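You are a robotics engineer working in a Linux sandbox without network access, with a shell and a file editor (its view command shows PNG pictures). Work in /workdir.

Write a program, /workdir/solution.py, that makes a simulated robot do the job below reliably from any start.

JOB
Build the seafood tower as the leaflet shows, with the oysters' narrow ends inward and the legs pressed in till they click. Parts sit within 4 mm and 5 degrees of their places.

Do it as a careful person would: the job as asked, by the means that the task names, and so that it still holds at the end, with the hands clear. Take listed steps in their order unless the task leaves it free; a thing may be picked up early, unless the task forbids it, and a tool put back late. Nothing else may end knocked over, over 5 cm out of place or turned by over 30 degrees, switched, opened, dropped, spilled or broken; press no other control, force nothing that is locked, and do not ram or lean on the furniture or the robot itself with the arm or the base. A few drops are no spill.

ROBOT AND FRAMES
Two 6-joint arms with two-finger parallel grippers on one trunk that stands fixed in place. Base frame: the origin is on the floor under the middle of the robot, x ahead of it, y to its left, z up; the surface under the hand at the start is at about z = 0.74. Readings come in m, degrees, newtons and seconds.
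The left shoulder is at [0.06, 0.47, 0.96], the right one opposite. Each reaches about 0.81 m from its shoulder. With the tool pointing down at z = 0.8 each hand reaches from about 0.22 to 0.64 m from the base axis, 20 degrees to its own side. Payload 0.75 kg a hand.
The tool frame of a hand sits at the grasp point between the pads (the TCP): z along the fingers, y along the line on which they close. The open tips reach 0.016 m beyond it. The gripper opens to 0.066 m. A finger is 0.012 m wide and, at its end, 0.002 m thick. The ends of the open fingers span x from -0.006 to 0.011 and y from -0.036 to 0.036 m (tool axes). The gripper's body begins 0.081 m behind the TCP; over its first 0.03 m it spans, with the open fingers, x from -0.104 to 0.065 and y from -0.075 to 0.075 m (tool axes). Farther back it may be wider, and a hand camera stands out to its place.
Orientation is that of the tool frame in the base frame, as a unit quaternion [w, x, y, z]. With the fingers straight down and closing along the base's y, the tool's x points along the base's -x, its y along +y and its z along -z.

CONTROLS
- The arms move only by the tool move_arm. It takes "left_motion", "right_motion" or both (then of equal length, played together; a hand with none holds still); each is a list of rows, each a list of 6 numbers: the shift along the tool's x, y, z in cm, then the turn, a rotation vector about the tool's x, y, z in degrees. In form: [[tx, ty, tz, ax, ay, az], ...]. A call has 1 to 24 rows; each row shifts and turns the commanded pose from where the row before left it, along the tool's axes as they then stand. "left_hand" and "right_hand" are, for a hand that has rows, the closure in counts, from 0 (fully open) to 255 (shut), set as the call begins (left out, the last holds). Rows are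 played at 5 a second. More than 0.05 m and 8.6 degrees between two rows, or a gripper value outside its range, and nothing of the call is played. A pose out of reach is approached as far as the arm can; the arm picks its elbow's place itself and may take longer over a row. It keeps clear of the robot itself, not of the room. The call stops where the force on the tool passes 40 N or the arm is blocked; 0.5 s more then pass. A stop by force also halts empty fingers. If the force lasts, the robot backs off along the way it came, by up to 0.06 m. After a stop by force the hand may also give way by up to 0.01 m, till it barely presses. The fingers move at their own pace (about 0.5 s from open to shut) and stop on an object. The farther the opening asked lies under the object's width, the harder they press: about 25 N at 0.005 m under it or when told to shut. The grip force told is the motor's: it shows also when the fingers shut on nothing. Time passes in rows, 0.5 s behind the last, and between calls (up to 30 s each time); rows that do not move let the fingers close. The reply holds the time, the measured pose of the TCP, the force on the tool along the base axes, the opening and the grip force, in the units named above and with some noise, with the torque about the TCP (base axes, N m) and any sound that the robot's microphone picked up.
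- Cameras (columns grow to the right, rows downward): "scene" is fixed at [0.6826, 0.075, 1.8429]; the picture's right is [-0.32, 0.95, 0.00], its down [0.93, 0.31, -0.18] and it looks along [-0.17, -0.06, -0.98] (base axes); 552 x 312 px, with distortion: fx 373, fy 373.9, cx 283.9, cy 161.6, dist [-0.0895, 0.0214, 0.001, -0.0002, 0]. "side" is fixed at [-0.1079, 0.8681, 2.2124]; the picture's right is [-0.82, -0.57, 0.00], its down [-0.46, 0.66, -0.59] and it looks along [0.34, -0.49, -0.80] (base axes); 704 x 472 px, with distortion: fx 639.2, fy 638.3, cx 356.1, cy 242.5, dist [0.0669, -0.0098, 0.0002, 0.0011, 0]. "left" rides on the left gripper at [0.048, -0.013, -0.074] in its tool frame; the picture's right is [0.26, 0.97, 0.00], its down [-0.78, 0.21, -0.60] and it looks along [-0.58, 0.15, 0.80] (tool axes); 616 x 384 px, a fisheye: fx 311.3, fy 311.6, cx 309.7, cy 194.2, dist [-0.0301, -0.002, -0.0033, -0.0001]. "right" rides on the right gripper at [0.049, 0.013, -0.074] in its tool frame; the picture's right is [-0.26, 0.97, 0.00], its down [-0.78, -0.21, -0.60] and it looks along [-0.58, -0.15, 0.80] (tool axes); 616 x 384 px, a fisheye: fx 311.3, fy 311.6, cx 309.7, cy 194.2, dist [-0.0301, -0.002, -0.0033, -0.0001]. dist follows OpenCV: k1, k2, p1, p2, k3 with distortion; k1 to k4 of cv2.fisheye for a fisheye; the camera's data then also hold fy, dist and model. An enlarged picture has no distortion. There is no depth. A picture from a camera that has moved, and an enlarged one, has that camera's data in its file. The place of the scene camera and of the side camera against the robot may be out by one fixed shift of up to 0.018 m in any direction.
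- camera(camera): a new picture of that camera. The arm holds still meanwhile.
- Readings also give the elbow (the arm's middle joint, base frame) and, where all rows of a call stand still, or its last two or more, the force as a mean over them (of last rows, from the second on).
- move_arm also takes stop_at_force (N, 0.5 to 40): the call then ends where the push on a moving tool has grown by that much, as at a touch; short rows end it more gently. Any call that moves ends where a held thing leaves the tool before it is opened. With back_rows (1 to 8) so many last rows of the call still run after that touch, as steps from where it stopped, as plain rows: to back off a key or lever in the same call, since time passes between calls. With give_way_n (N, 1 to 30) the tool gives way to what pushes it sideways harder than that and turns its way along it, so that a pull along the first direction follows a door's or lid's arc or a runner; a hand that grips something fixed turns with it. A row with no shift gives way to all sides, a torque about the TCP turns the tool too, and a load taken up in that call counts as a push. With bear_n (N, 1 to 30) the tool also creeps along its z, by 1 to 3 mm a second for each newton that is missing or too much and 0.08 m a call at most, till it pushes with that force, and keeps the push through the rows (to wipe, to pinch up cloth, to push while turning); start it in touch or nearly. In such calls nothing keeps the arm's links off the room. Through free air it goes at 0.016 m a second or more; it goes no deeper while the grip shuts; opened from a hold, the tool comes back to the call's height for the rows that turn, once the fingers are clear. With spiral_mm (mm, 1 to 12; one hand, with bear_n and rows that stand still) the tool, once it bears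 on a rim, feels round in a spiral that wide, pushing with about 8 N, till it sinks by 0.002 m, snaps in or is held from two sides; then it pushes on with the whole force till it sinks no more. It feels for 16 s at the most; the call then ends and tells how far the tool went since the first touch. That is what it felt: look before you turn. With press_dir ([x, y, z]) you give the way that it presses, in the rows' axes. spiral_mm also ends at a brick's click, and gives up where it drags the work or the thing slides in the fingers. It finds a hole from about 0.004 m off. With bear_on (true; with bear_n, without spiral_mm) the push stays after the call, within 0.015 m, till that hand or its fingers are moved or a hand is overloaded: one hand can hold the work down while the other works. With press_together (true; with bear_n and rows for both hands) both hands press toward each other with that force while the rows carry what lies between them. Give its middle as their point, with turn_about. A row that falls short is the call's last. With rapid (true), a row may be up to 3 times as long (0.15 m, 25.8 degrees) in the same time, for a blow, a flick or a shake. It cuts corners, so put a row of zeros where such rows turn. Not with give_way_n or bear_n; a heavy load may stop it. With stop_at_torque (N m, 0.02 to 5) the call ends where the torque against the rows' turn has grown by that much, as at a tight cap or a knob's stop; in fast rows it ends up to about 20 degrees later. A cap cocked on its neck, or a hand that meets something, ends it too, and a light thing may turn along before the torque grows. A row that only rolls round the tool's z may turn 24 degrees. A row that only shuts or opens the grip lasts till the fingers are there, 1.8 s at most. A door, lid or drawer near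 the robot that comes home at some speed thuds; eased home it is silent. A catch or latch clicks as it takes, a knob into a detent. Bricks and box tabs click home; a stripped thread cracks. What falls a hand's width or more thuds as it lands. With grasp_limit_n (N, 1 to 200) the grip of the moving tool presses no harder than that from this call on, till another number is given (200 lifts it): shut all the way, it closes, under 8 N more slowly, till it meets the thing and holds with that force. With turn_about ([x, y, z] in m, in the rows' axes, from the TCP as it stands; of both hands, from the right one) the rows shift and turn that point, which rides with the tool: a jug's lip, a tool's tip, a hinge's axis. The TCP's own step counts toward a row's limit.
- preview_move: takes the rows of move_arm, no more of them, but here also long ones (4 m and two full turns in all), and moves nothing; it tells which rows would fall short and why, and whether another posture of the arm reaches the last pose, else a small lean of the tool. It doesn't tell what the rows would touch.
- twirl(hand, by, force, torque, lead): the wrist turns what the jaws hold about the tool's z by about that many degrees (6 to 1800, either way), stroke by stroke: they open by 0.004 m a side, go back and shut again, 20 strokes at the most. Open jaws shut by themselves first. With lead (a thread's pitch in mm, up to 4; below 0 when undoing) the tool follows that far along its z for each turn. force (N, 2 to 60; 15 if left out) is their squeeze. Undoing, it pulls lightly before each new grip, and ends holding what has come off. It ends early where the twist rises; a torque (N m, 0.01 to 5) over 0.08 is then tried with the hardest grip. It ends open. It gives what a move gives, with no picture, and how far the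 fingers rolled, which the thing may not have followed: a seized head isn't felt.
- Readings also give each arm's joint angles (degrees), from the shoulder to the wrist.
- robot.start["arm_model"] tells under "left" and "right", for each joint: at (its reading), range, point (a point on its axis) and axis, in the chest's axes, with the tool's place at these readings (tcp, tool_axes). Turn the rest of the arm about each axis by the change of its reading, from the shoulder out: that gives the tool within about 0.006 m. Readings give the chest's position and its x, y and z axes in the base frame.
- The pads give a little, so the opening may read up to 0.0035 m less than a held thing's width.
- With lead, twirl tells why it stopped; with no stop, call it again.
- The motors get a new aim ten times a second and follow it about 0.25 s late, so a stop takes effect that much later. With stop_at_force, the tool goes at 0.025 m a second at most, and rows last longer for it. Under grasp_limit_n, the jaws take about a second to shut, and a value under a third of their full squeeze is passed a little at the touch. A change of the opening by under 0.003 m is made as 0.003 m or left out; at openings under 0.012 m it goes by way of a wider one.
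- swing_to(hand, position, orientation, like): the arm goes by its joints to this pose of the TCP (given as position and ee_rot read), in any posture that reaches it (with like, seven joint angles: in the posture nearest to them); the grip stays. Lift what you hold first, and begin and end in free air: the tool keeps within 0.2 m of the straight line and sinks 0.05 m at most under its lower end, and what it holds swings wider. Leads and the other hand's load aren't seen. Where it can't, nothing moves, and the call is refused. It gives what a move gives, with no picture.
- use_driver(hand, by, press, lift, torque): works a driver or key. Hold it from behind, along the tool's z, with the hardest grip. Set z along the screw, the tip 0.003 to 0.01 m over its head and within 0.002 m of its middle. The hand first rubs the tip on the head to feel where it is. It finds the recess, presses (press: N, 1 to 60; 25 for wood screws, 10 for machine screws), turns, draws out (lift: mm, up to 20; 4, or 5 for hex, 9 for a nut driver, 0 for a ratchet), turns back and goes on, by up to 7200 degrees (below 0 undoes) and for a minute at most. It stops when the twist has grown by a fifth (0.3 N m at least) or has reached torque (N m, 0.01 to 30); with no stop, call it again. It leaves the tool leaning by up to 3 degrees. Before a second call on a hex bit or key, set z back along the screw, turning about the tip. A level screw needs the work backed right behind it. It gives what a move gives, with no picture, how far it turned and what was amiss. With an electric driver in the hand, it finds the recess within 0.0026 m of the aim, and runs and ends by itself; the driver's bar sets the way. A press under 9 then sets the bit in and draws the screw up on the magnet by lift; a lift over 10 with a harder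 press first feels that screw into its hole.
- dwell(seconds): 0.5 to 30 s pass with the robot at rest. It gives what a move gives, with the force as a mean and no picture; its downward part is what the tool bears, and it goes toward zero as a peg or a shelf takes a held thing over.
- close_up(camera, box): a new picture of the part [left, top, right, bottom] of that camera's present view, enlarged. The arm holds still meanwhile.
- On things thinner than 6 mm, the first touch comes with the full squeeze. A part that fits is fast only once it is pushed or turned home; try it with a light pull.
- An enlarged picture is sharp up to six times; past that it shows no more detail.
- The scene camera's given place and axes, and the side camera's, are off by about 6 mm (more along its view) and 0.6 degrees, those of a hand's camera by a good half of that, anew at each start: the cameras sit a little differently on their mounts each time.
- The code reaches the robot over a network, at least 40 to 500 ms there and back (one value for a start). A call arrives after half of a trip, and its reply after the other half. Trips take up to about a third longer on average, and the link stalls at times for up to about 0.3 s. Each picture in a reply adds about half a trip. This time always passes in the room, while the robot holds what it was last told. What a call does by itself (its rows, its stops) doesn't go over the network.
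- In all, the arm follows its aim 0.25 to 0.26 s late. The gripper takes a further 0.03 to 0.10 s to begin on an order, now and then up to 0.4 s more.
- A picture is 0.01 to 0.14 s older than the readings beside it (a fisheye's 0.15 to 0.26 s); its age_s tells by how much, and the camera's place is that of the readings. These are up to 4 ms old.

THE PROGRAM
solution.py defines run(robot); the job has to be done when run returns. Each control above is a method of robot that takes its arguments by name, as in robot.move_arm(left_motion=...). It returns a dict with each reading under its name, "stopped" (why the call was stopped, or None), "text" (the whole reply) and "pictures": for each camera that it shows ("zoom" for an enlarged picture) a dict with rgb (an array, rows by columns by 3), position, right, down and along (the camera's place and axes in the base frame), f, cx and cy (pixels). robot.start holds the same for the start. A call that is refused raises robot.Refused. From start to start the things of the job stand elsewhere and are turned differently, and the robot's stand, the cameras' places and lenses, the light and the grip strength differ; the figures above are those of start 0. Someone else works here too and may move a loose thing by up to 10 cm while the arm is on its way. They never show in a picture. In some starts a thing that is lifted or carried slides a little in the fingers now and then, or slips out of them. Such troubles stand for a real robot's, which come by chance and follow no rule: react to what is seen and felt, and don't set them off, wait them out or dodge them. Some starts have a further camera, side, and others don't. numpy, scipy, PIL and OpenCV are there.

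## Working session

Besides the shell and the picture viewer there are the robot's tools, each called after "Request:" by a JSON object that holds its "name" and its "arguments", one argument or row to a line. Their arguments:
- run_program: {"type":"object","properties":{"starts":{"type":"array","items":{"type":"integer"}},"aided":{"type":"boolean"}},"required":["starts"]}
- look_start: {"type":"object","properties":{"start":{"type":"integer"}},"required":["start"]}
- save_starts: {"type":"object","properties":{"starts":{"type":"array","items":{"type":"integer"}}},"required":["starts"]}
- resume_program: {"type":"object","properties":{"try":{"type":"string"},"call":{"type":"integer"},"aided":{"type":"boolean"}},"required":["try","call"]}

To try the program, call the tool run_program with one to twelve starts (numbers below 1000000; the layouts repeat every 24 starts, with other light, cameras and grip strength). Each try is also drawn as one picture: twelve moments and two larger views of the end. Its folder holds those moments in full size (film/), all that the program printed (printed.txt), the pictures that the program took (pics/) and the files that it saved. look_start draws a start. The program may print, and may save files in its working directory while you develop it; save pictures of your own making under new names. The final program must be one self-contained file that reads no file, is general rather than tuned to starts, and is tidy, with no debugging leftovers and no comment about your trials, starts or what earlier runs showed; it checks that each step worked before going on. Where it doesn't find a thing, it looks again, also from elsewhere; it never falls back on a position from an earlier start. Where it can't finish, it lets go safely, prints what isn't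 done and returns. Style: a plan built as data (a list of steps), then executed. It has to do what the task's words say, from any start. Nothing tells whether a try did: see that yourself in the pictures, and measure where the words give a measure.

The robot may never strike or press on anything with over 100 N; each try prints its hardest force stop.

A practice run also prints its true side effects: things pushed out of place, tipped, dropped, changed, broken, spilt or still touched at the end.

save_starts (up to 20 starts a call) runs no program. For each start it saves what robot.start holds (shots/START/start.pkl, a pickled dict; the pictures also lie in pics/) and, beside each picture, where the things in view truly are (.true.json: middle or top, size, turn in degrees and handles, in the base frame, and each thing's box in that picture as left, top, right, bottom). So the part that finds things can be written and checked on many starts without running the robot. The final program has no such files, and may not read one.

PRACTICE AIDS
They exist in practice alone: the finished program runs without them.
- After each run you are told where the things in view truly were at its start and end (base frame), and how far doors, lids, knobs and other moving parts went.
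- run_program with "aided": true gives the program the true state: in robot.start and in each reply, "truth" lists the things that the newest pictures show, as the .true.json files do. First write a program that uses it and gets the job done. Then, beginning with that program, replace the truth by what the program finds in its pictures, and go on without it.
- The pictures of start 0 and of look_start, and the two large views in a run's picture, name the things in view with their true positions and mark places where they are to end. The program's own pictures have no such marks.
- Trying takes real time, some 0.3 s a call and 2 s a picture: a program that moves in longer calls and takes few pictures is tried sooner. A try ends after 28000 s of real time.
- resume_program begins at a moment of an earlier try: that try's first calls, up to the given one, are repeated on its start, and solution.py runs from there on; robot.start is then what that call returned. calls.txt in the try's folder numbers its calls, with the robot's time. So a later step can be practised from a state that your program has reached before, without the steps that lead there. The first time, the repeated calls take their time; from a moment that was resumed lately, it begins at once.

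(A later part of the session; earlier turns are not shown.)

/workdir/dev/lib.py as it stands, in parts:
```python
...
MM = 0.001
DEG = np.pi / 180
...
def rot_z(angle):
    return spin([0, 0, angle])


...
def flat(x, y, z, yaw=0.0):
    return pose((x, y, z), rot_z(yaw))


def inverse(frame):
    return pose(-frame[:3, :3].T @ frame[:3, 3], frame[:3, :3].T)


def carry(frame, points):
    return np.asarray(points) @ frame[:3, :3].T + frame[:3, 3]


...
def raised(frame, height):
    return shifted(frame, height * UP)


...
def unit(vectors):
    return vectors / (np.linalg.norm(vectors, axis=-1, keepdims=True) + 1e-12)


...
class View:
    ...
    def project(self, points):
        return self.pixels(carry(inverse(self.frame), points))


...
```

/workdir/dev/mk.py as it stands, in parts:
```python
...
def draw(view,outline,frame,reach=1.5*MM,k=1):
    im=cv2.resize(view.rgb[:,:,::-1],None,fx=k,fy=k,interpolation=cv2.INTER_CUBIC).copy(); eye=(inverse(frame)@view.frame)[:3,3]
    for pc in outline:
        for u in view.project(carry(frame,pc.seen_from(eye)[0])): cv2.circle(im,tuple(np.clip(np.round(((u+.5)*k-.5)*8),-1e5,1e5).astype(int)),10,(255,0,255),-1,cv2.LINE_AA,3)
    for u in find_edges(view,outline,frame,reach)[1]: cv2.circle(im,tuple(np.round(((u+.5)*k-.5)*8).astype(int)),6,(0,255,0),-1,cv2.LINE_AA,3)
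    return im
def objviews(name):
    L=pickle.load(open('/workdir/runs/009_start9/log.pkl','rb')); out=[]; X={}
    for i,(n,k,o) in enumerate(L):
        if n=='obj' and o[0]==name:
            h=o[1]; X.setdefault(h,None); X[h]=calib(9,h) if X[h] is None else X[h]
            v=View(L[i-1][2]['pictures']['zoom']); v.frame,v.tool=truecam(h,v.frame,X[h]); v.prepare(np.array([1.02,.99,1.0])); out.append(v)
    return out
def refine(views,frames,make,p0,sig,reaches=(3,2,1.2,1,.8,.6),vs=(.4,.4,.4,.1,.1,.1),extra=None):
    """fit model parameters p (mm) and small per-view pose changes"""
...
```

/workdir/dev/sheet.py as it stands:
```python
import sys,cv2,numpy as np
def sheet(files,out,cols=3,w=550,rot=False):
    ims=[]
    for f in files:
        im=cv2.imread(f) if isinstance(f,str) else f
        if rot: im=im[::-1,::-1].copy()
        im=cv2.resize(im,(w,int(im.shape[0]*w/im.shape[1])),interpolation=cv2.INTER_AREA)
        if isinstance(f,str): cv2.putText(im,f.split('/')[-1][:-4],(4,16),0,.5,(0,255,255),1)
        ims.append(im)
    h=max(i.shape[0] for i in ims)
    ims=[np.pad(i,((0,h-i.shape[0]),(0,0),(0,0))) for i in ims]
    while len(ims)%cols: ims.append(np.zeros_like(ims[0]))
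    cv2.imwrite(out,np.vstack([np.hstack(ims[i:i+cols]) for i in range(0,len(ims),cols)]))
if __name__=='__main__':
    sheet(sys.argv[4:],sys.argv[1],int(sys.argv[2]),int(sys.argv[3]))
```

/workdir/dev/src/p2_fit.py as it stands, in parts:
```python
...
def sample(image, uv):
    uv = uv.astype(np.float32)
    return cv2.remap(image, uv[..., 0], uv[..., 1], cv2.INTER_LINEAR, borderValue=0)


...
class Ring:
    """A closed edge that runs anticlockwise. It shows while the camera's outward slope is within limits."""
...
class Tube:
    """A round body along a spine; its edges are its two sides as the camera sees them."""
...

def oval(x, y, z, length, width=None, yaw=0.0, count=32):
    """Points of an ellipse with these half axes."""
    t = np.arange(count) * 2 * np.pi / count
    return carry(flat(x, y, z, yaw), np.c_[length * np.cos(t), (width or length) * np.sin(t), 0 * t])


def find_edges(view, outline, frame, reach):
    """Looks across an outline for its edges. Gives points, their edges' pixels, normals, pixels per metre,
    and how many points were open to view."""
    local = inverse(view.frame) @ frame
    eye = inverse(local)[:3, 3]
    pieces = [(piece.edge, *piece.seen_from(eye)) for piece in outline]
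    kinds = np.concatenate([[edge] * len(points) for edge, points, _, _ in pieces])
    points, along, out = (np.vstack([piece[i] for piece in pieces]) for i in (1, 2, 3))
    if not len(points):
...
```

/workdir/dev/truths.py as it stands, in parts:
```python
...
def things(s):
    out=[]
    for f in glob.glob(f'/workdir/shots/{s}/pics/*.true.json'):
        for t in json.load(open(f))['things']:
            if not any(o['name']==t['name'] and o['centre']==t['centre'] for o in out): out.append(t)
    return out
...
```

```bash
cd /workdir/dev; cat src/p4_arm.py src/rec.py src/x_views.py mk.py m_finger.py
```

```text
# ---------------------------------------------------------------- arms

OPENING = 0.066
FRICTION_LAG = np.array([[0.2, 1.0, 0.15, 0.1, 0.3, 0.3], [-0.2, -0.35, -0.45, -0.1, 0.0, -0.3]]) * DEG


class Arm:
    """One arm, moved in true poses: it undoes the errors of its readings and its joints' friction."""

    def __init__(self, robot, hand):
        self.robot, self.hand, self.reply = robot, hand, robot.start
        self.offsets, self.shift = np.zeros(6), np.zeros(3)
        self.command = self.reading()
        self.lag = FRICTION_LAG.copy()
        self.sense = np.zeros(6, int)

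    def told(self, name):
        return self.reply[f"{self.hand}_{name}"]

    def reading(self):
        w, x, y, z = self.told("ee_rot")
        return pose(self.told("position"), Rotation.from_quat([x, y, z, w]).as_matrix())

    def corrected(self, reading):
        joints = joints_for(self.hand, reading)
        return shifted(forward(self.hand, joints + self.offsets), self.shift)

    def tool(self):
        return self.corrected(self.reading())

    def joints(self, tools):
        tools = np.array(tools)
        tools[..., :3, 3] -= self.shift
        return joints_for(self.hand, tools) - self.offsets

    def reaches(self, tools):
        joints = self.joints(tools)
        return ((joints > JOINT_LOW) & (joints < JOINT_HIGH)).all(-1)

    def route(self, start, end, step=0.035):
        """Poses from start to end, turning the way round that the wrist allows."""
        for long_way in (False, True):
            poses = glide(start, end, step, long_way)
            if np.abs(np.diff(self.joints([start] + poses), axis=0)).max() < 1.0:
                return poses
        raise Trouble("no way for the wrist")

    def send(self, rows, **options):
        self.reply = self.robot.move_arm(**{f"{self.hand}_motion": [[float(v) for v in r] for r in rows]}, **options)
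        return self.reply["stopped"]

    def follow(self, poses, **options):
        """Goes through the poses, leading each joint by the lag of its direction of travel."""
        aims = self.joints(poses)
        now = joints_for(self.hand, self.reading())
        lead = joints_for(self.hand, self.command)
        moved, rows, command = np.zeros(6, bool), [], self.command
        for aim in aims:
            going = np.abs(aim - now) > 0.03 * DEG
            self.sense[going] = (aim > now)[going]
            now = np.where(going, aim, now)
            lead = np.where(going, aim - self.lag[self.sense, np.arange(6)], lead)
            lead[2] = max(lead[2], ELBOW_OFFSET + 5 * DEG)
            moved |= going
            target = forward(self.hand, lead)
            step = inverse(command) @ target
            parts = int(max(np.linalg.norm(step[:3, 3]) / 0.049, np.linalg.norm(turn_of(step[:3, :3])) / 0.148)) + 1
            turn = turn_of(step[:3, :3]) / parts
            rows += [np.r_[spin(-turn * i) @ step[:3, 3] / parts * 100, turn / DEG] for i in range(parts)]
            command = target
        rows.append(np.zeros(6))
        for chunk in np.array_split(rows, (len(rows) + 23) // 24):
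            stopped = self.send(chunk, **options)
            if stopped:
                self.command = self.reading()
                return stopped
        self.command = command
        error = joints_for(self.hand, self.reading()) - lead - self.lag[self.sense, np.arange(6)]
        for joint in np.flatnonzero(moved):
            self.lag[:, joint] += 0.3 * error[joint]
            self.lag[self.sense[joint], joint] += 0.5 * error[joint]
        self.lag = 0.1 * FRICTION_LAG + 0.9 * self.lag if len(rows) > 8 else self.lag
        return None

    def go(self, *tools, step=0.035, **options):
        poses, start = [], self.tool()
        for tool in tools:
            poses += self.route(start, tool, step)
            start = tool
        return self.follow(poses, **options)

    def settle(self, tool, within=0.7 * MM, tries=4):
        """Creeps up on a pose until the readings agree with it."""
        for _ in range(tries):
            if np.linalg.norm(self.tool()[:3, 3] - tool[:3, 3]) < within:
                break
            self.follow([tool])

    def grip(self, gap, force=None):
        options = {f"{self.hand}_hand": int(np.clip(round(255 * (1 - gap / OPENING)), 0, 255))}
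        if force:
            options["grasp_limit_n"] = force
        self.send(np.zeros((1, 6)), **options)


import pickle, traceback, zlib
np.set_printoptions(suppress=True, precision=4, linewidth=170)
class Rec:
    def __init__(s, r): s.r = r; s.start = r.start; s.log = [('start', {}, dict(r.start))]; s.Refused = r.Refused
    def __getattr__(s, n):
        f = getattr(s.r, n)
        def g(**k):
            o = f(**k); s.log.append((n, k, dict(o))); return o
        return g
    def note(s, n, o): s.log.append((n, {}, o))
    def save(s): pickle.dump(s.log, open('log.pkl', 'wb'))
def run(robot):
    robot = Rec(robot)
    try: main(robot)
    finally: robot.save()

def views(a,robot,name,P,half,dist,zmin=0.80):
    h=a.hand; sg=1 if h=='right' else -1; P=np.array(P); base=bearing(h,P)
    for yaw,pitch in [(-140,-5),(-95,0),(-45,10),(0,25),(0,-30),(45,10),(95,0),(140,-5)]:
        R=downward(base+yaw*DEG,pitch*DEG)
        al=R@np.array([-0.50,-0.15*sg,0.85]); cam=P-al*dist; T=pose(cam-R@[0.048,0.013*sg,-0.074],R)
        if T[2,3]<zmin or not a.reaches(T): continue
        a.go(T); e0=a.tool()[:3,3]-T[:3,3]; n=len(robot.log); a.settle(T); e1=a.tool()[:3,3]-T[:3,3]
        robot.note('servo',(e0,e1,len(robot.log)-n))
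        v=View(robot.camera(camera=h)['pictures'][h]); u,v=v.project(P)
        robot.close_up(camera=h,box=[int(max(0,u-half)),int(max(0,v-half)),int(u+half),int(min(384,v+half))]); robot.note('obj',(name,h,P))
    p=a.tool()[:3,3]; a.go(pose([p[0],p[1],1.0],downward(base)))
def main(robot):
    l,r=Arm(robot,'left'),Arm(robot,'right')
    r.go(pose([0.25,-0.4,1.05],downward(0)))
    views(l,robot,'oyster',[0.366,0.342,0.757],95,0.18)
    views(l,robot,'prawn',[0.443,0.361,0.753],80,0.17)
    views(l,robot,'mussel',[0.509,0.372,0.755],80,0.17)
    l.go(pose([0.25,0.4,1.05],downward(0)))
    views(r,robot,'lemon',[0.295,-0.274,0.76],80,0.18)
    views(r,robot,'dish',[0.46,-0.353,0.77],150,0.27,zmin=0.9)
    views(r,robot,'pot',[0.282,-0.471,0.765],60,0.27,zmin=0.9)
    views(r,robot,'leg',[0.44,-0.49,0.83],130,0.25,zmin=0.92)
    r.go(pose([0.3,-0.25,1.05],downward(0)))
    u,v=View(robot.start['pictures']['scene']).project([0.3,-0.02,1.0])
    for roll in (90,0):
        r.go(pose([0.3,0.05,1.0],downward(np.pi/2,np.pi/2)@rot_z(roll*DEG))); robot.close_up(camera='scene',box=[int(u-70),int(max(0,v-55)),int(u+70),int(v+55)]); robot.note('grip',0)
"""helpers for model building"""
import sys; sys.path.insert(0,'/workdir/dev')
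import pickle, numpy as np
for f in ('p1_core','p2_fit','p4_arm'): exec(open(f'/workdir/dev/src/{f}.py').read())
np.set_printoptions(suppress=True, precision=2, linewidth=170)
from sheet import sheet
def rd(o,h):
    w,x,y,z=o[h+'_ee_rot']; return pose(o[h+'_position'],Rotation.from_quat([x,y,z,w]).as_matrix())
def mount(h):
    s=SIDE[h]; R=np.array([[0.2572*s,0.9664,0],[-0.7755,0.2064*s,-0.5967],[-0.5767,0.1535*s,0.8024]]).T
    u,_,vt=np.linalg.svd(R); return pose([0.0485,-0.0130*s,-0.0737],u@vt)
def truecam(h,frame,x):
    T=frame@inverse(mount(h)); T=shifted(forward(h,joints_for(h,T)+x[:6]),x[6:9]); return T@pose(x[9:12])@mount(h),T
def calib(s,h):
    rows=[r for r in pickle.load(open('/workdir/dev/cal0.pkl','rb'))[s] if r['h']==h]
    def f(x):
        o=[]
        for r in rows:
            C,_=truecam(h,pose(r['pc'],r['Rcam']),x); D=inverse(pose(r['pt'],r['Rt']))@C
            o.append(np.r_[(carry(D,[0,0,.14])-[0,0,.14])*1000,turn_of(D[:3,:3])/DEG*3])
        return np.r_[np.ravel(o),x[:6]*10,x[6:]*30]
    return least_squares(f,np.zeros(12)).x
def draw(view,outline,frame,reach=1.5*MM,k=1):
    im=cv2.resize(view.rgb[:,:,::-1],None,fx=k,fy=k,interpolation=cv2.INTER_CUBIC).copy(); eye=(inverse(frame)@view.frame)[:3,3]
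    for pc in outline:
        for u in view.project(carry(frame,pc.seen_from(eye)[0])): cv2.circle(im,tuple(np.clip(np.round(((u+.5)*k-.5)*8),-1e5,1e5).astype(int)),10,(255,0,255),-1,cv2.LINE_AA,3)
    for u in find_edges(view,outline,frame,reach)[1]: cv2.circle(im,tuple(np.round(((u+.5)*k-.5)*8).astype(int)),6,(0,255,0),-1,cv2.LINE_AA,3)
    return im
def objviews(name):
    L=pickle.load(open('/workdir/runs/009_start9/log.pkl','rb')); out=[]; X={}
    for i,(n,k,o) in enumerate(L):
        if n=='obj' and o[0]==name:
            h=o[1]; X.setdefault(h,None); X[h]=calib(9,h) if X[h] is None else X[h]
            v=View(L[i-1][2]['pictures']['zoom']); v.frame,v.tool=truecam(h,v.frame,X[h]); v.prepare(np.array([1.02,.99,1.0])); out.append(v)
    return out
def refine(views,frames,make,p0,sig,reaches=(3,2,1.2,1,.8,.6),vs=(.4,.4,.4,.1,.1,.1),extra=None):
    """fit model parameters p (mm) and small per-view pose changes"""
    p=np.array(p0,float); n=len(p); d=np.zeros((len(views),6)); sig=np.broadcast_to(sig,n); sc=np.array([MM]*3+[DEG]*3)
    F=lambda i,d:frames[i]@pose(d[i,:3]*MM,spin(d[i,3:]*DEG))
    for reach in reaches:
        obs=[]
        for i,v in enumerate(views):
            eye=(inverse(F(i,d))@v.frame)[:3,3]
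            for j,pc in enumerate(make(p)):
                full=pc.points if not isinstance(pc,Tube) else pc.seen_from(eye)[0]
                if not len(pc.seen_from(eye)[0]): continue
                P,uv,nn,s,_=find_edges(v,[pc],F(i,d),reach*MM)
                if len(P): obs.append((i,j,eye,np.linalg.norm(P[:,None]-full[None],axis=2).argmin(1),uv,nn,s,len(full)))
        def f(x):
            m=make(x[:n]); dd=x[n:].reshape(-1,6); o=[]
            for i,j,eye,idx,uv,nn,s,cnt in obs:
                full=m[j].points if not isinstance(m[j],Tube) else m[j].seen_from(eye)[0]
                if len(full)!=cnt: o.append(np.zeros(len(idx))); continue
                r=((views[i].project(carry(F(i,dd),full[idx]))-uv)*nn).sum(1)/s/MM/(reach*.25)
                o.append(np.sign(r)*np.sqrt(np.log1p(r*r)))
            return np.concatenate(o+[(x[:n]-p0)/sig,(dd/vs).ravel()]+([extra(x[:n])] if extra else []))
        r=least_squares(f,np.r_[p,d.ravel()],max_nfev=5,diff_step=None); p=r.x[:n]; d=r.x[n:].reshape(-1,6)
    print('points',sum(len(o[3]) for o in obs),'rms',np.sqrt(np.mean(r.fun**2))*reach*.25)
    return p,[F(i,d) for i in range(len(views))]
from mk import *
L=pickle.load(open('/workdir/runs/007_start9/log.pkl','rb'))
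X={h:calib(9,h) for h in HANDS}
for h in HANDS: print(h,X[h][:6]/DEG,X[h][6:]*1000)
views=[];frames=[];keys=[]
for i,(n,k,o) in enumerate(L):
    if n=='camera':
        h=k['camera']; g=L[i-1][2][h+'_finger_gap']
        if g<0.03: continue
        for s in (1,-1):
            v=View(o['pictures'][h]); v.frame=pose(X[h][9:12])@mount(h); v.prepare(np.ones(3)); views.append(v)
            frames.append(pose([0,s*g/2,0],np.diag([1,s,1.]))); keys.append((h,g,s))
def make(p):
    p=p*MM; A=np.array([p[0],0,p[2]]); B=np.array([p[1],0,p[2]]); C=np.array([p[3],0,p[2]-.04]); D=np.array([p[4],p[5],p[2]]); E_=np.array([p[6],p[7],p[2]-.03])
    return [Line('dark',A*.8+B*.2,A*.2+B*.8,[0,0,1],6),Line('dark',B*.95+C*.05,C,[-1,0,0],14),Line('dark',D*.93+E_*.07,E_,[.7,.7,0],14)]
p,fr=refine(views,frames,make,[5,-5,16,-13,5,2,15,10],5,reaches=(6,4,3,2,1.2,.8),vs=(.15,.15,.15,.1,.1,.1))
print(p)
for h in HANDS:
  for s in (1,-1): print(h,s,np.mean([(f[:3,3]-f0[:3,3])*1000 for f,f0,k in zip(fr,frames,keys) if k[0]==h and k[2]==s],0))
sheet([draw(views[i],make(p),fr[i],k=2)[150:700,150:1100] for i in (0,1,8,15)],'/workdir/viz/a.png',2,700)
```

View /workdir/start0/pics/000_scene.png

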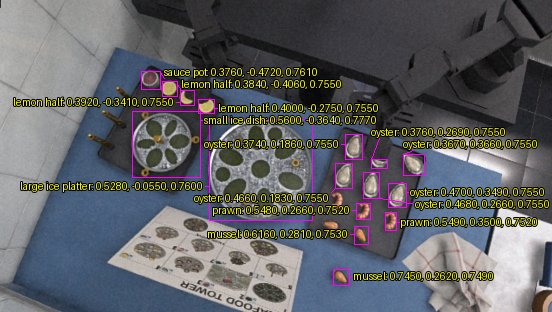

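View /workdir/runs/005_start0/pics/007_zoom.png

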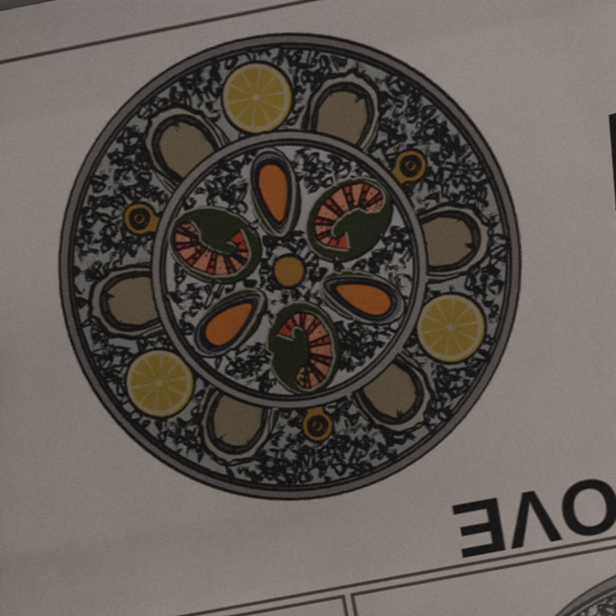

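```bash
cd /workdir/dev; sed -i "s|^for f in ('p1_core','p2_fit','p4_arm'): exec.*|exec(''.join(open(f'/workdir/dev/src/{f}.py').read() for f in ('p1_core','p2_fit','p4_arm')))|" mk.py; time python m_finger.py; cat sheet.py truths.py; ls ../runs/005_start0/pics ../runs/004_start0/pics
```

```text
left [ 0.31  0.55 -0.47 -0.34  2.58 -4.32] [ 6.04 -2.7   4.2  -0.36  3.49 -2.38]
right [-0.66 -0.18 -0.25  1.84 -1.46  3.43] [-5.91 -1.88 -0.8   2.37 -1.47 -3.31]
points 501 rms 0.1652738394626347
[ 5.3  -1.82 15.79 -7.97  8.56  0.07 15.65 10.25]
left 1 [0.23 0.18 0.03]
left -1 [ 0.43 -0.04  0.18]
right 1 [-0.09  0.16 -0.06]
right -1 [-0.58  0.28 -0.16]
import sys,cv2,numpy as np
def sheet(files,out,cols=3,w=550,rot=False):
    ims=[]
    for f in files:
        im=cv2.imread(f) if isinstance(f,str) else f
        if rot: im=im[::-1,::-1].copy()
        im=cv2.resize(im,(w,int(im.shape[0]*w/im.shape[1])),interpolation=cv2.INTER_AREA)
        if isinstance(f,str): cv2.putText(im,f.split('/')[-1][:-4],(4,16),0,.5,(0,255,255),1)
        ims.append(im)
    h=max(i.shape[0] for i in ims)
    ims=[np.pad(i,((0,h-i.shape[0]),(0,0),(0,0))) for i in ims]
    while len(ims)%cols: ims.append(np.zeros_like(ims[0]))
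    cv2.imwrite(out,np.vstack([np.hstack(ims[i:i+cols]) for i in range(0,len(ims),cols)]))
if __name__=='__main__':
    sheet(sys.argv[4:],sys.argv[1],int(sys.argv[2]),int(sys.argv[3]))
import json,glob,numpy as np
def things(s):
    out=[]
    for f in glob.glob(f'/workdir/shots/{s}/pics/*.true.json'):
        for t in json.load(open(f))['things']:
            if not any(o['name']==t['name'] and o['centre']==t['centre'] for o in out): out.append(t)
    return out
if __name__=='__main__':
  for s in range(24):
    T=things(s)
    from collections import Counter
    c=Counter(t['name'] for t in T)
    p=[t for t in T if t['name']=='large ice platter'][0]
    d=[t for t in T if t['name']=='small ice dish']
    P=np.array(p['centre'])
    print(s,p['centre'],p['yaw'],'dL %.3f dR %.3f'%(np.hypot(P[0]-.06,P[1]-.47),np.hypot(P[0]-.06,P[1]+.47)),d and (d[0]['centre'],d[0]['yaw']),dict(c) if s<3 else list(c.values()),'mus',[(t['centre'][:2],round(np.hypot(t['centre'][0]-.06,t['centre'][1]-.47),2)) for t in T if t['name']=='mussel'])
../runs/004_start0/pics:
000_left.json
000_left.png
000_right.json
000_right.png
000_scene.json
000_scene.png
000_side.json
000_side.png
002_right.json
002_right.png
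003_zoom.json
003_zoom.png
004_zoom.json
004_zoom.png
005_zoom.json
005_zoom.png
006_zoom.json
006_zoom.png
007_zoom.json
007_zoom.png
009_zoom.json
009_zoom.png
010_zoom.json
010_zoom.png
011_zoom.json
011_zoom.png
012_zoom.json
012_zoom.png

../runs/005_start0/pics:
000_left.json
000_left.png
000_right.json
000_right.png
000_scene.json
000_scene.png
000_side.json
000_side.png
003_right.json
003_right.png
004_zoom.json
004_zoom.png
005_right.json
005_right.png
007_zoom.json
007_zoom.png
012_zoom.json
012_zoom.png
013_zoom.json
013_zoom.png
014_zoom.json
014_zoom.png
015_zoom.json
015_zoom.png
016_zoom.json
016_zoom.png
018_zoom.json
018_zoom.png
019_zoom.json
019_zoom.png
020_zoom.json
020_zoom.png
real	0m10.536s
user	0m12.745s
sys	0m0.257s
```

View /workdir/viz/a.png

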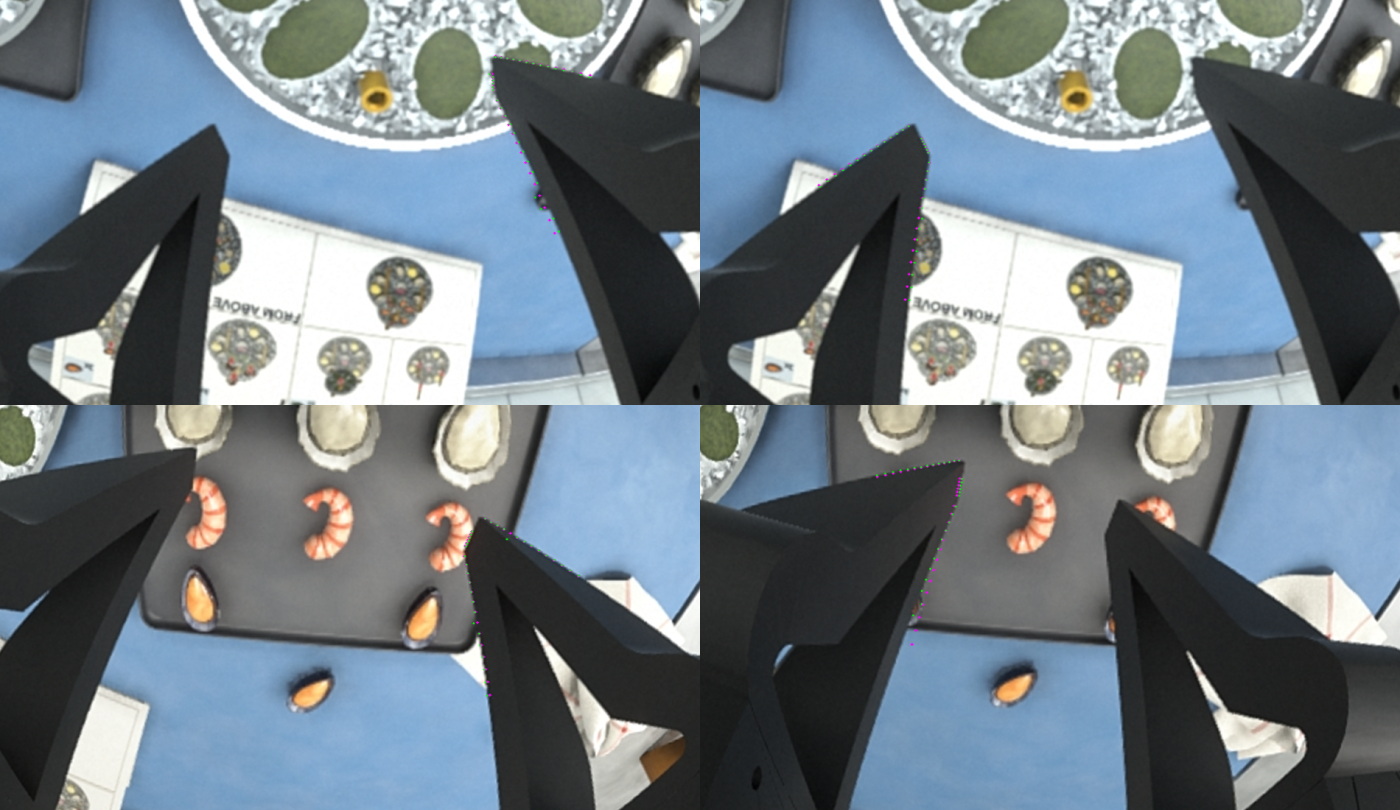

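```bash
cd /workdir/dev; cat > m_look.py <<'E'
from mk import *
import sys
name=sys.argv[1]
V=objviews(name)
print(len(V),[round(float(np.degrees(np.arccos(-v.frame[2,2]))),0) for v in V])
sheet([v.rgb[:,:,::-1].copy() for v in V],'/workdir/viz/a.png',4,390)
E
python m_look.py oyster; python - <<'E'
import sys; sys.path.insert(0,'/workdir/dev')
from truths import things
for t in things(9): print(t)
E
```

```text
7 [33.0, 37.0, 45.0, 12.0, 46.0, 38.0, 34.0]
{'name': 'large ice platter', 'centre': [0.398, -0.05, 0.76], 'size': [0.3, 0.3, 0.04], 'yaw': -90.0, 'tilt': 0, 'foot_top_z': [0.74, 0.78], 'box': [321, 203, 427, 287]}
{'name': 'oyster', 'centre': [0.276, 0.323, 0.755], 'size': [0.075, 0.045, 0.022], 'yaw': 17.0, 'tilt': 0, 'foot_top_z': [0.744, 0.766], 'box': [333, 355, 364, 375]}
{'name': 'oyster', 'centre': [0.293, 0.242, 0.755], 'size': [0.075, 0.045, 0.022], 'yaw': 5.0, 'tilt': 0, 'foot_top_z': [0.744, 0.766], 'box': [343, 327, 372, 346]}
{'name': 'oyster', 'centre': [0.311, 0.16, 0.755], 'size': [0.075, 0.045, 0.022], 'yaw': 15.0, 'tilt': 0, 'foot_top_z': [0.744, 0.766], 'box': [352, 301, 381, 319]}
{'name': 'oyster', 'centre': [0.366, 0.342, 0.755], 'size': [0.075, 0.045, 0.022], 'yaw': 8.0, 'tilt': 0, 'foot_top_z': [0.744, 0.766], 'box': [298, 346, 327, 366]}
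{'name': 'oyster', 'centre': [0.383, 0.261, 0.755], 'size': [0.075, 0.045, 0.022], 'yaw': 20.0, 'tilt': 0, 'foot_top_z': [0.744, 0.766], 'box': [309, 320, 338, 338]}
{'name': 'oyster', 'centre': [0.401, 0.18, 0.755], 'size': [0.075, 0.045, 0.022], 'yaw': 9.0, 'tilt': 0, 'foot_top_z': [0.744, 0.766], 'box': [318, 293, 346, 311]}
{'name': 'lemon half', 'centre': [0.295, -0.274, 0.755], 'size': [0.046, 0.046, 0.023], 'yaw': -94.0, 'tilt': 0, 'foot_top_z': [0.744, 0.767], 'box': [431, 198, 446, 212]}
{'name': 'lemon half', 'centre': [0.291, -0.34, 0.755], 'size': [0.046, 0.046, 0.023], 'yaw': -94.0, 'tilt': 0, 'foot_top_z': [0.744, 0.767], 'box': [440, 184, 455, 198]}
{'name': 'lemon half', 'centre': [0.287, -0.405, 0.755], 'size': [0.046, 0.046, 0.023], 'yaw': -94.0, 'tilt': 0, 'foot_top_z': [0.744, 0.767], 'box': [450, 172, 465, 185]}
{'name': 'sauce pot', 'centre': [0.282, -0.471, 0.761], 'size': [0.05, 0.05, 0.034], 'yaw': -94.0, 'tilt': 0, 'foot_top_z': [0.744, 0.778], 'box': [459, 156, 475, 175]}
{'name': 'small ice dish', 'centre': [0.46, -0.353, 0.777], 'size': [0.199, 0.204, 0.066], 'yaw': -94.0, 'tilt': 0, 'foot_top_z': [0.744, 0.81], 'box': [371, 152, 434, 186]}
{'name': 'prawn', 'centre': [0.443, 0.361, 0.753], 'size': [0.052, 0.034, 0.016], 'yaw': 18.0, 'tilt': 0, 'foot_top_z': [0.744, 0.761], 'box': [273, 346, 294, 359]}
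{'name': 'mussel', 'centre': [0.509, 0.372, 0.753], 'size': [0.055, 0.027, 0.018], 'yaw': 6.0, 'tilt': 0, 'foot_top_z': [0.744, 0.762], 'box': [248, 337, 268, 350]}
{'name': 'prawn', 'centre': [0.461, 0.279, 0.753], 'size': [0.052, 0.034, 0.016], 'yaw': 7.0, 'tilt': 0, 'foot_top_z': [0.744, 0.761], 'box': [285, 319, 304, 331]}
{'name': 'mussel', 'centre': [0.614, 0.318, 0.749], 'size': [0.055, 0.027, 0.018], 'yaw': -23.0, 'tilt': 0, 'foot_top_z': [0.74, 0.758], 'box': [229, 303, 243, 319]}
```

View /workdir/viz/a.png

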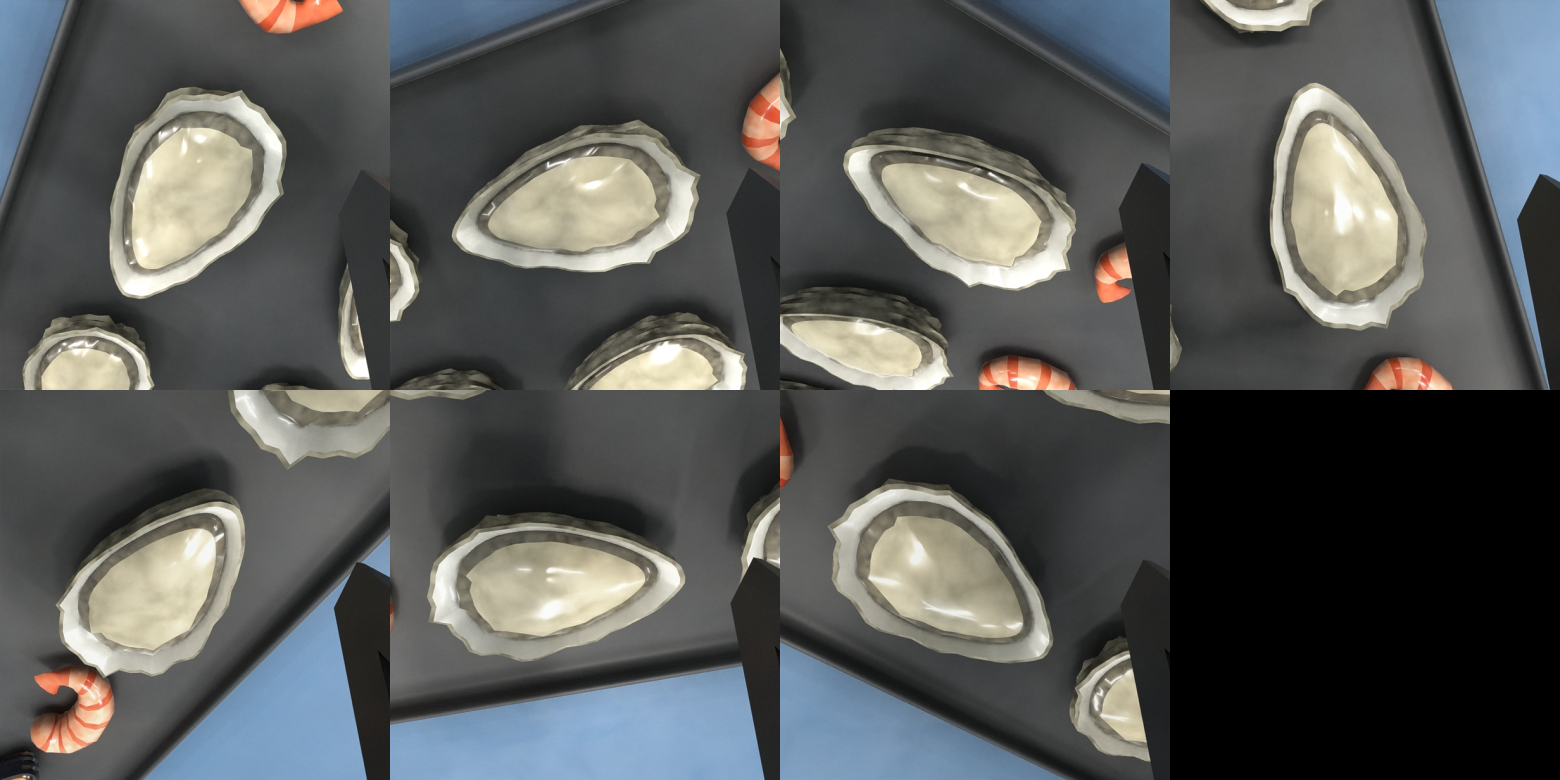

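```bash
cd /workdir/dev; cat >> mk.py <<'E'
def ortho(v,frame,half,step=0.15*MM,grid=10):
    line=np.arange(-int(half/step),int(half/step)+1)*step
    x,y=np.meshgrid(line,-line)
    im=sample(np.ascontiguousarray(v.rgb[:,:,::-1]),v.project(carry(frame,np.stack([x,y,0*x],-1)))).copy()
    n=int(half/step)
    if grid:
      for g in range(-int(half/MM/grid),int(half/MM/grid)+1):
        for h in range(-int(half/MM/grid),int(half/MM/grid)+1):
            cv2.circle(im,(n+round(g*grid*MM/step),n-round(h*grid*MM/step)),3 if g==h==0 else 1,(255,0,0),-1)
    return im
def star(radii,z,a=1,b=1,x=0,y=0):
    t=np.arange(len(radii))*2*np.pi/len(radii)
    d=unit(np.c_[a*np.cos(t),b*np.sin(t)])
    return np.c_[x+radii*d[:,0],y+radii*d[:,1],z+0*t]*MM
E
cat > m_oyster.py <<'E'
from mk import *
V=objviews('oyster'); F=[flat(0.366,0.342,0.744,8*DEG)]*len(V)
N=32; t=np.arange(N)*2*np.pi/N
def four(c): 
    k=np.arange(1,(len(c)+1)//2); return c[0]+np.cos(np.outer(t,k))@c[1::2]+np.sin(np.outer(t,k))@c[2::2]
def ring(c,a,b,x):
    r=four(c[3:]); return np.c_[x+(a+r)*np.cos(t),(b+r)*np.sin(t),c[0]+c[1]*np.cos(t)+c[2]*np.cos(2*t)]*MM
K=3+13
def make(p):
    return [Ring('meat',ring(p[:K],25,14,0),(-0.8,9)),Ring('mantle',ring(p[K:2*K],29,17,0),(-9,0.5)),Ring('light',ring(p[2*K:],36,21,0),(-9,0.25))]
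p0=np.zeros(3*K); p0[0]=18; p0[K]=18; p0[2*K]=21
for j in range(3): p0[j*K+3+5]=-1.2
sig=np.tile([3,1,1,2,2,2,2,1,2,1,1,1,1,1,1,1],3)
p,fr=refine(V,F,make,p0,sig,reaches=(2.5,2,1.5,1.2,1,.8,.6))
print(p.reshape(3,-1)); print([ (inverse(F[0])@f)[:3,3]*1000 for f in fr])
pickle.dump([r.points for r in make(p)],open('oyster.pkl','wb'))
sheet([draw(V[i],make(p),fr[i])[100:530,90:520] for i in (0,1,3,5)]+[ortho(V[3],raised(fr[3],.021),.045),ortho(V[6],raised(fr[6],.021),.045)],'/workdir/viz/a.png',3,480)
E
time python m_oyster.py
```

```text
points 537 rms 0.11123749482180863
[[22.83 -0.16 -0.02  0.95  0.55 -0.21 -0.43  0.07 -1.53 -0.04  0.11  0.03 -0.25 -0.    0.15  0.04]
 [21.43 -0.56 -0.4   1.08  0.85 -0.07 -0.32  0.11 -1.75 -0.02  0.14 -0.01 -0.15 -0.03  0.17 -0.01]
 [25.44  0.04 -0.09  0.67  1.28  0.01 -0.16  0.04 -2.18 -0.11  0.57 -0.22 -0.07 -0.38  0.28 -0.05]]
[array([-0.09, -0.07,  0.04]), array([-0.16, -0.31, -0.06]), array([-0.36,  0.11, -0.29]), array([ 1.17, -0.21, -0.02]), array([-0.3 ,  0.24,  0.48]), array([-0.02,  0.11,  0.12]), array([-0.45, -0.3 , -0.04])]
real	0m5.867s
user	0m8.478s
sys	0m0.240s
```

View /workdir/viz/a.png

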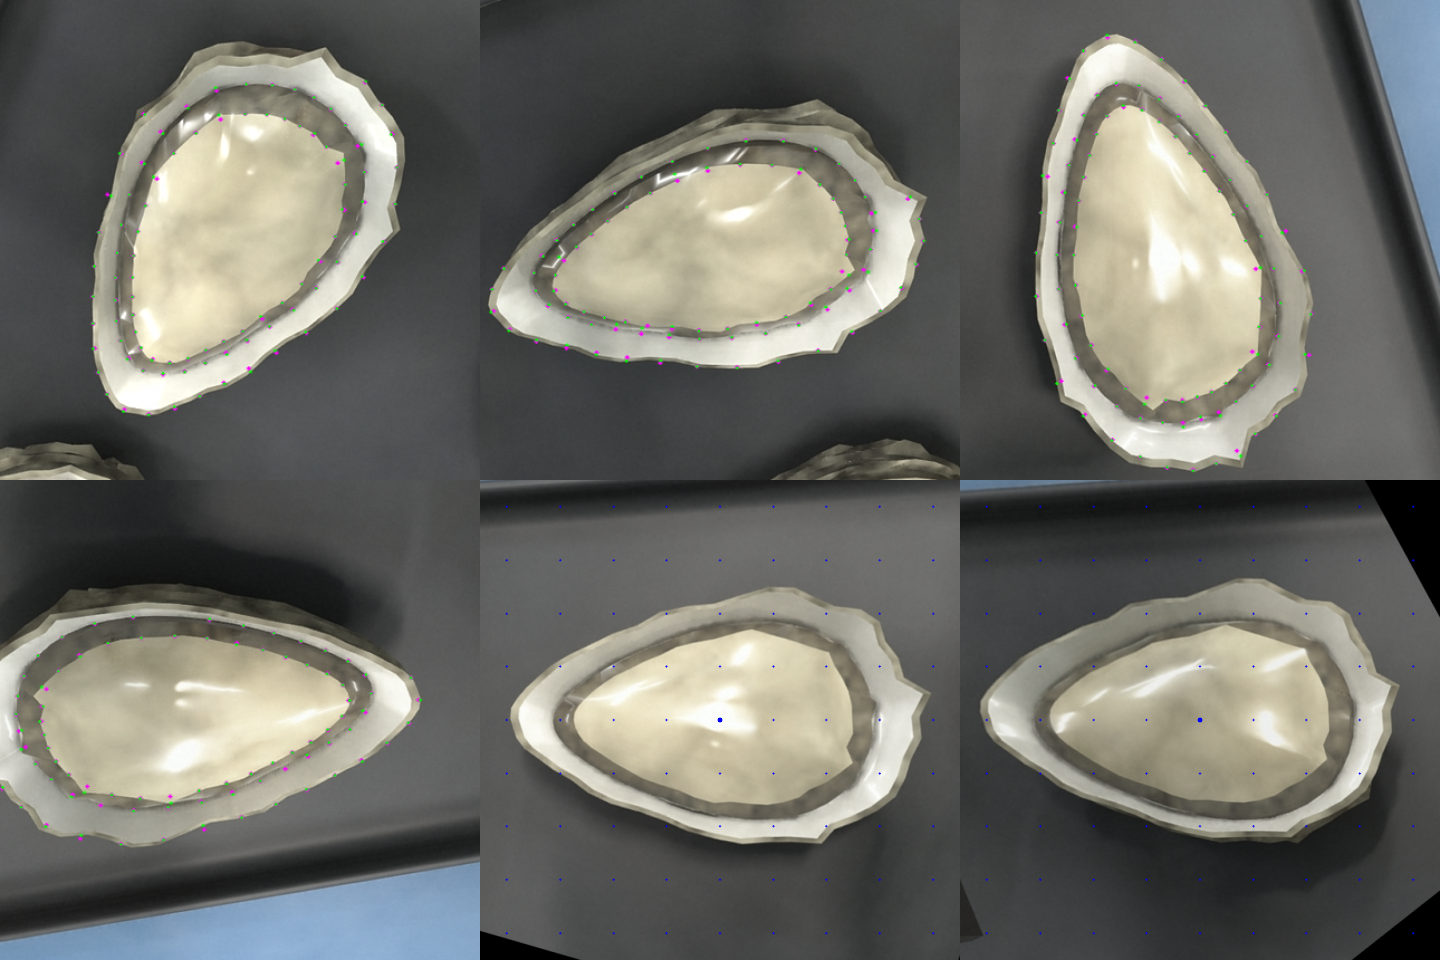

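```bash
cd /workdir/dev; cat > m_look.py <<'E'
from mk import *
ims=[]
V=objviews('mussel'); ims+=[V[i].rgb[130:490,130:490,::-1].copy() for i in (0,2,3)]+[ortho(V[3],flat(0.509,0.372,0.763,6*DEG),.036)]
V=objviews('prawn'); print(len(V)); ims+=[V[i].rgb[130:490,130:490,::-1].copy() for i in (0,1)]+[ortho(V[i],flat(0.465,0.326,0.754,14*DEG),.036) for i in (3,5)]
V=objviews('lemon'); ims+=[V[i].rgb[130:490,130:490,::-1].copy() for i in (1,4)]
V=objviews('pot'); ims+=[V[i].rgb[130:490,130:490,::-1].copy() for i in (1,2)]
sheet(ims,'/workdir/viz/a.png',4,380)
E
python m_look.py
```

```text
7
```

View /workdir/viz/a.png

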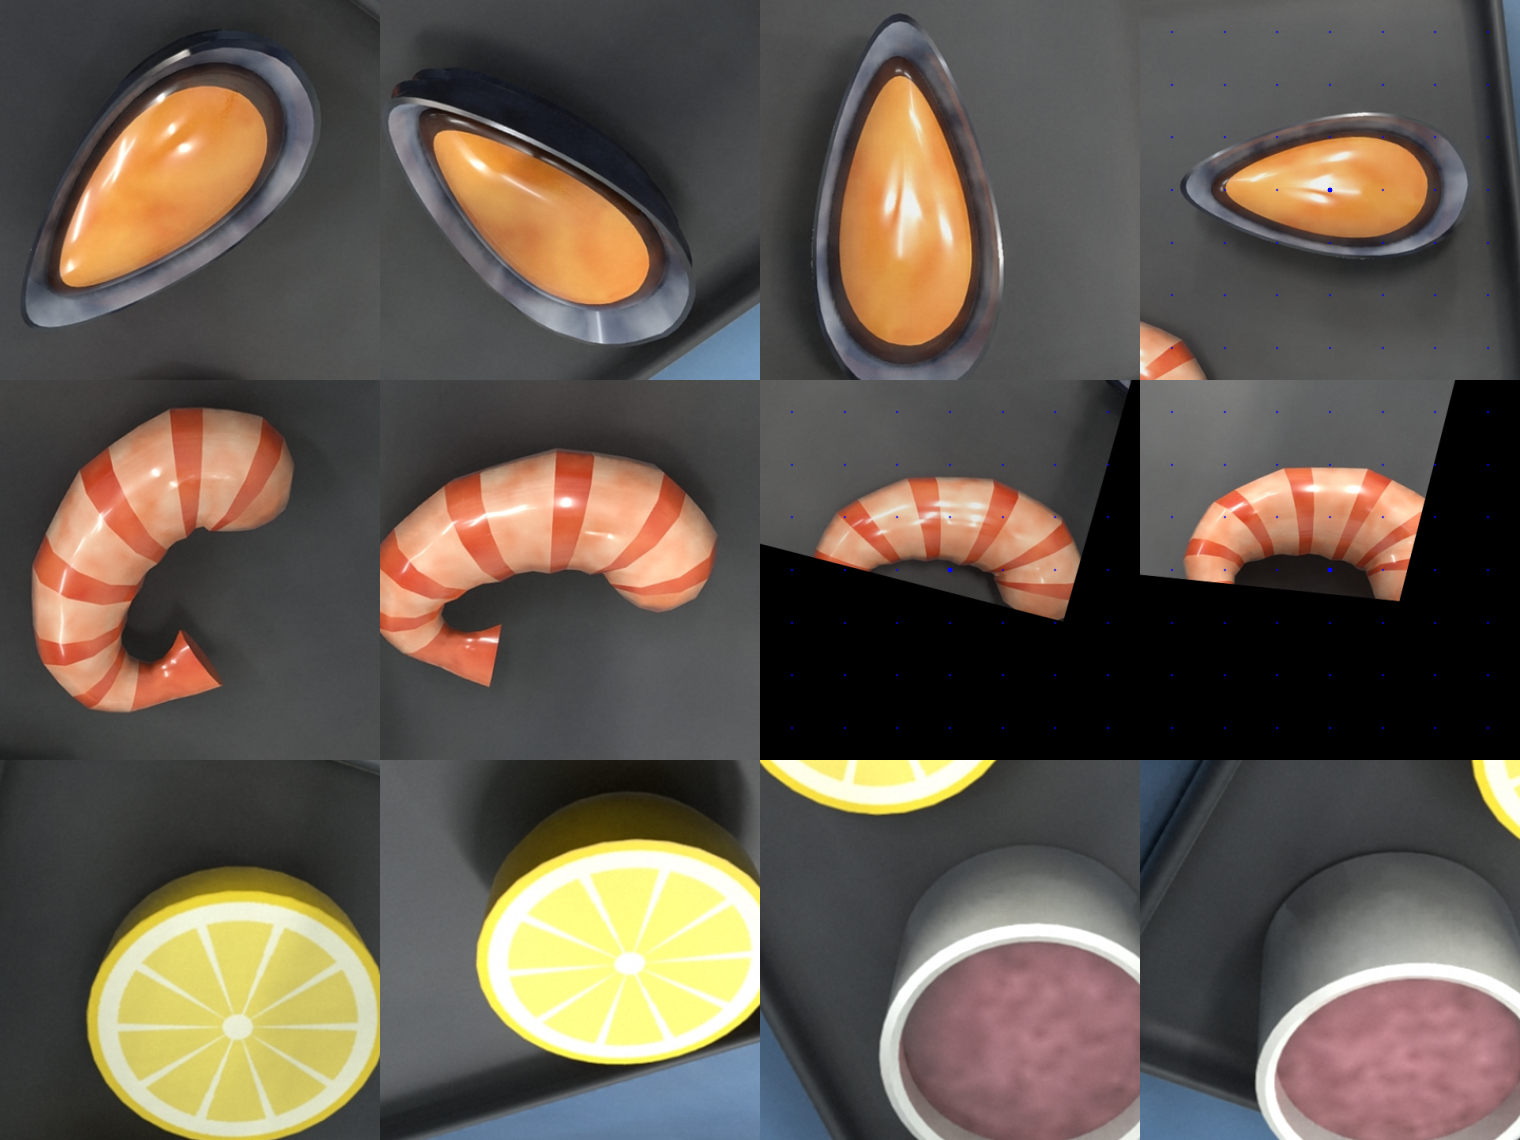

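```bash
cd /workdir/dev; python - <<'E'
import re
s=open('src/p2_fit.py').read()
old=s[s.index('def oval('):s.index('def find_edges')]
new='''def oval(x, y, z, length, width=None, taper=0.0, yaw=0.0, count=32):
    """Points of a level egg curve, given in mm; taper widens its front and narrows its back."""
    t = np.arange(count) * 2 * np.pi / count
    curve = np.c_[x + length * np.cos(t), y + (width or length) * np.sin(t) * (1 + taper * np.cos(t)), z + 0 * t]
    return curve @ rot_z(yaw).T * MM


'''
open('src/p2_fit.py','w').write(s.replace(old,new))
E
cat > m_small.py <<'E'
from mk import *
from scipy.interpolate import CubicSpline
ims=[]
def show(V,m,fr,idx): 
    for i in idx: ims.append(draw(V[i],m,fr[i])[110:540,110:540])
egg=lambda p: oval(p[0],p[1],p[2],p[3],p[4],p[5]/10)
V=objviews('oyster'); F=[flat(0.366,0.342,0.744,8*DEG)]*len(V)
mk=lambda p:[Ring('meat',egg(p[:6]),(-0.8,9)),Ring('mantle',egg(p[6:12]),(-9,0.5)),Ring('light',egg(p[12:]),(-9,0.25))]
p,fr=refine(V,F,mk,[-1,0,22.8,25.5,14.5,2.5, -1,0,21.4,29.5,17.5,2.5, -1,0,25.4,37,22,2.5],2,reaches=(2,1.5,1.2,1)); print('oyster',p.reshape(-1,6))
V=objviews('mussel'); F=[flat(0.509,0.372,0.744,6*DEG)]*len(V)
mk=lambda p:[Ring('mussel',egg(p[:6]),(-0.8,9)),Ring('nacre',egg(p[6:12]),(-9,0.25))]
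p,fr=refine(V,F,mk,[-1,0,19,19,9,3, -1,0,21,26.5,13,3],2,reaches=(2,1.5,1.2,1,.7)); print('mussel',p.reshape(-1,6)); show(V,mk(p),fr,(0,2))
V=objviews('lemon'); F=[flat(0.295,-0.274,0.744)]*len(V)
mk=lambda p:[Ring('peel',oval(p[0],p[1],p[2],p[3]),(-9,0.25)),Ring('pith',oval(p[0],p[1],p[2],p[4]))]
p,fr=refine(V,F,mk,[0,0,25,23,21],3,reaches=(4,3,2,1.5,1.2,1,.7)); print('lemon',p); show(V,mk(p),fr,(1,4))
V=objviews('pot'); F=[flat(0.282,-0.471,0.744)]*len(V)
mk=lambda p:[Ring('steel',oval(p[0],p[1],p[2],p[3]),(-9,0.)),Ring('sauce',oval(p[0],p[1],p[4],p[5]),(-9,0.0)),Ring('sauce',oval(p[0],p[1],p[2],p[6]),(0.3,9))]
p,fr=refine(V,F,mk,[0,0,36,25,28,22,22.5],3,reaches=(4,3,2,1.5,1.2,1,.7)); print('pot',p); show(V,mk(p),fr,(1,2))
V=objviews('prawn'); F=[flat(0.443,0.361,0.744,18*DEG)]*2+[flat(0.465,0.326,0.744,14*DEG)]*5
def mk(p):
    q=CubicSpline(np.arange(6),p[1:].reshape(6,3))(np.linspace(0,5,24))
    return [Tube('prawn',np.c_[q[:,:2],0*q[:,0]+p[0]]*MM,q[:,2]*MM)]
p0=[11, 17,-5,7.5, 13,5,8, 0,9.5,7.5, -14,6.5,6.5, -20.5,-2,5, -15,-11,3.5]
p,fr=refine(V,F,mk,p0,2,reaches=(5,4,3,2,1.5,1.2,1,.7),vs=(.7,.7,.7,.1,.1,.3)); print('prawn',p[0],p[1:].reshape(6,3)); show(V,mk(p),fr,(0,1))
print([ (inverse(a)@f)[:3,3]*1000 for a,f in zip(F,fr)])
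sheet(ims,'/workdir/viz/a.png',4,390)
E
time python m_small.py
```

```text
points 576 rms 0.18386862993164954
oyster [[-1.34 -0.19 22.95 25.91 15.14  3.56]
 [-1.14 -0.03 21.53 30.1  18.14  3.31]
 [-1.09 -0.1  25.46 37.5  21.77  3.66]]
points 243 rms 0.08411578790022585
mussel [[-1.62  0.47 19.24 19.2   9.1   3.53]
 [-1.28  0.63 22.86 27.42 11.53  4.84]]
points 393 rms 0.06803544665002043
lemon [ 1.28  0.36 23.91 22.92 21.32]
points 234 rms 0.11134008993482152
pot [ 1.55 -2.07 33.25 25.24 26.17 22.35 21.77]
points 261 rms 0.1391995253877788
prawn 12.82025274713117 [[ 15.93  -4.86   7.53]
 [ 11.33   5.49   8.14]
 [ -0.22   9.46   7.78]
 [-13.94   7.94   6.78]
 [-21.9    0.15   4.96]
 [-15.83 -11.42   3.07]]
[array([ 0.03, -0.57,  0.22]), array([ 0.37, -0.47,  0.25]), array([-0.49,  0.07,  0.25]), array([0.84, 0.35, 0.04]), array([-0.28,  0.59, -0.14]), array([-0.44,  0.43, -0.36]), array([-0.65,  0.05, -0.02])]
real	0m12.855s
user	0m20.749s
sys	0m0.360s
```

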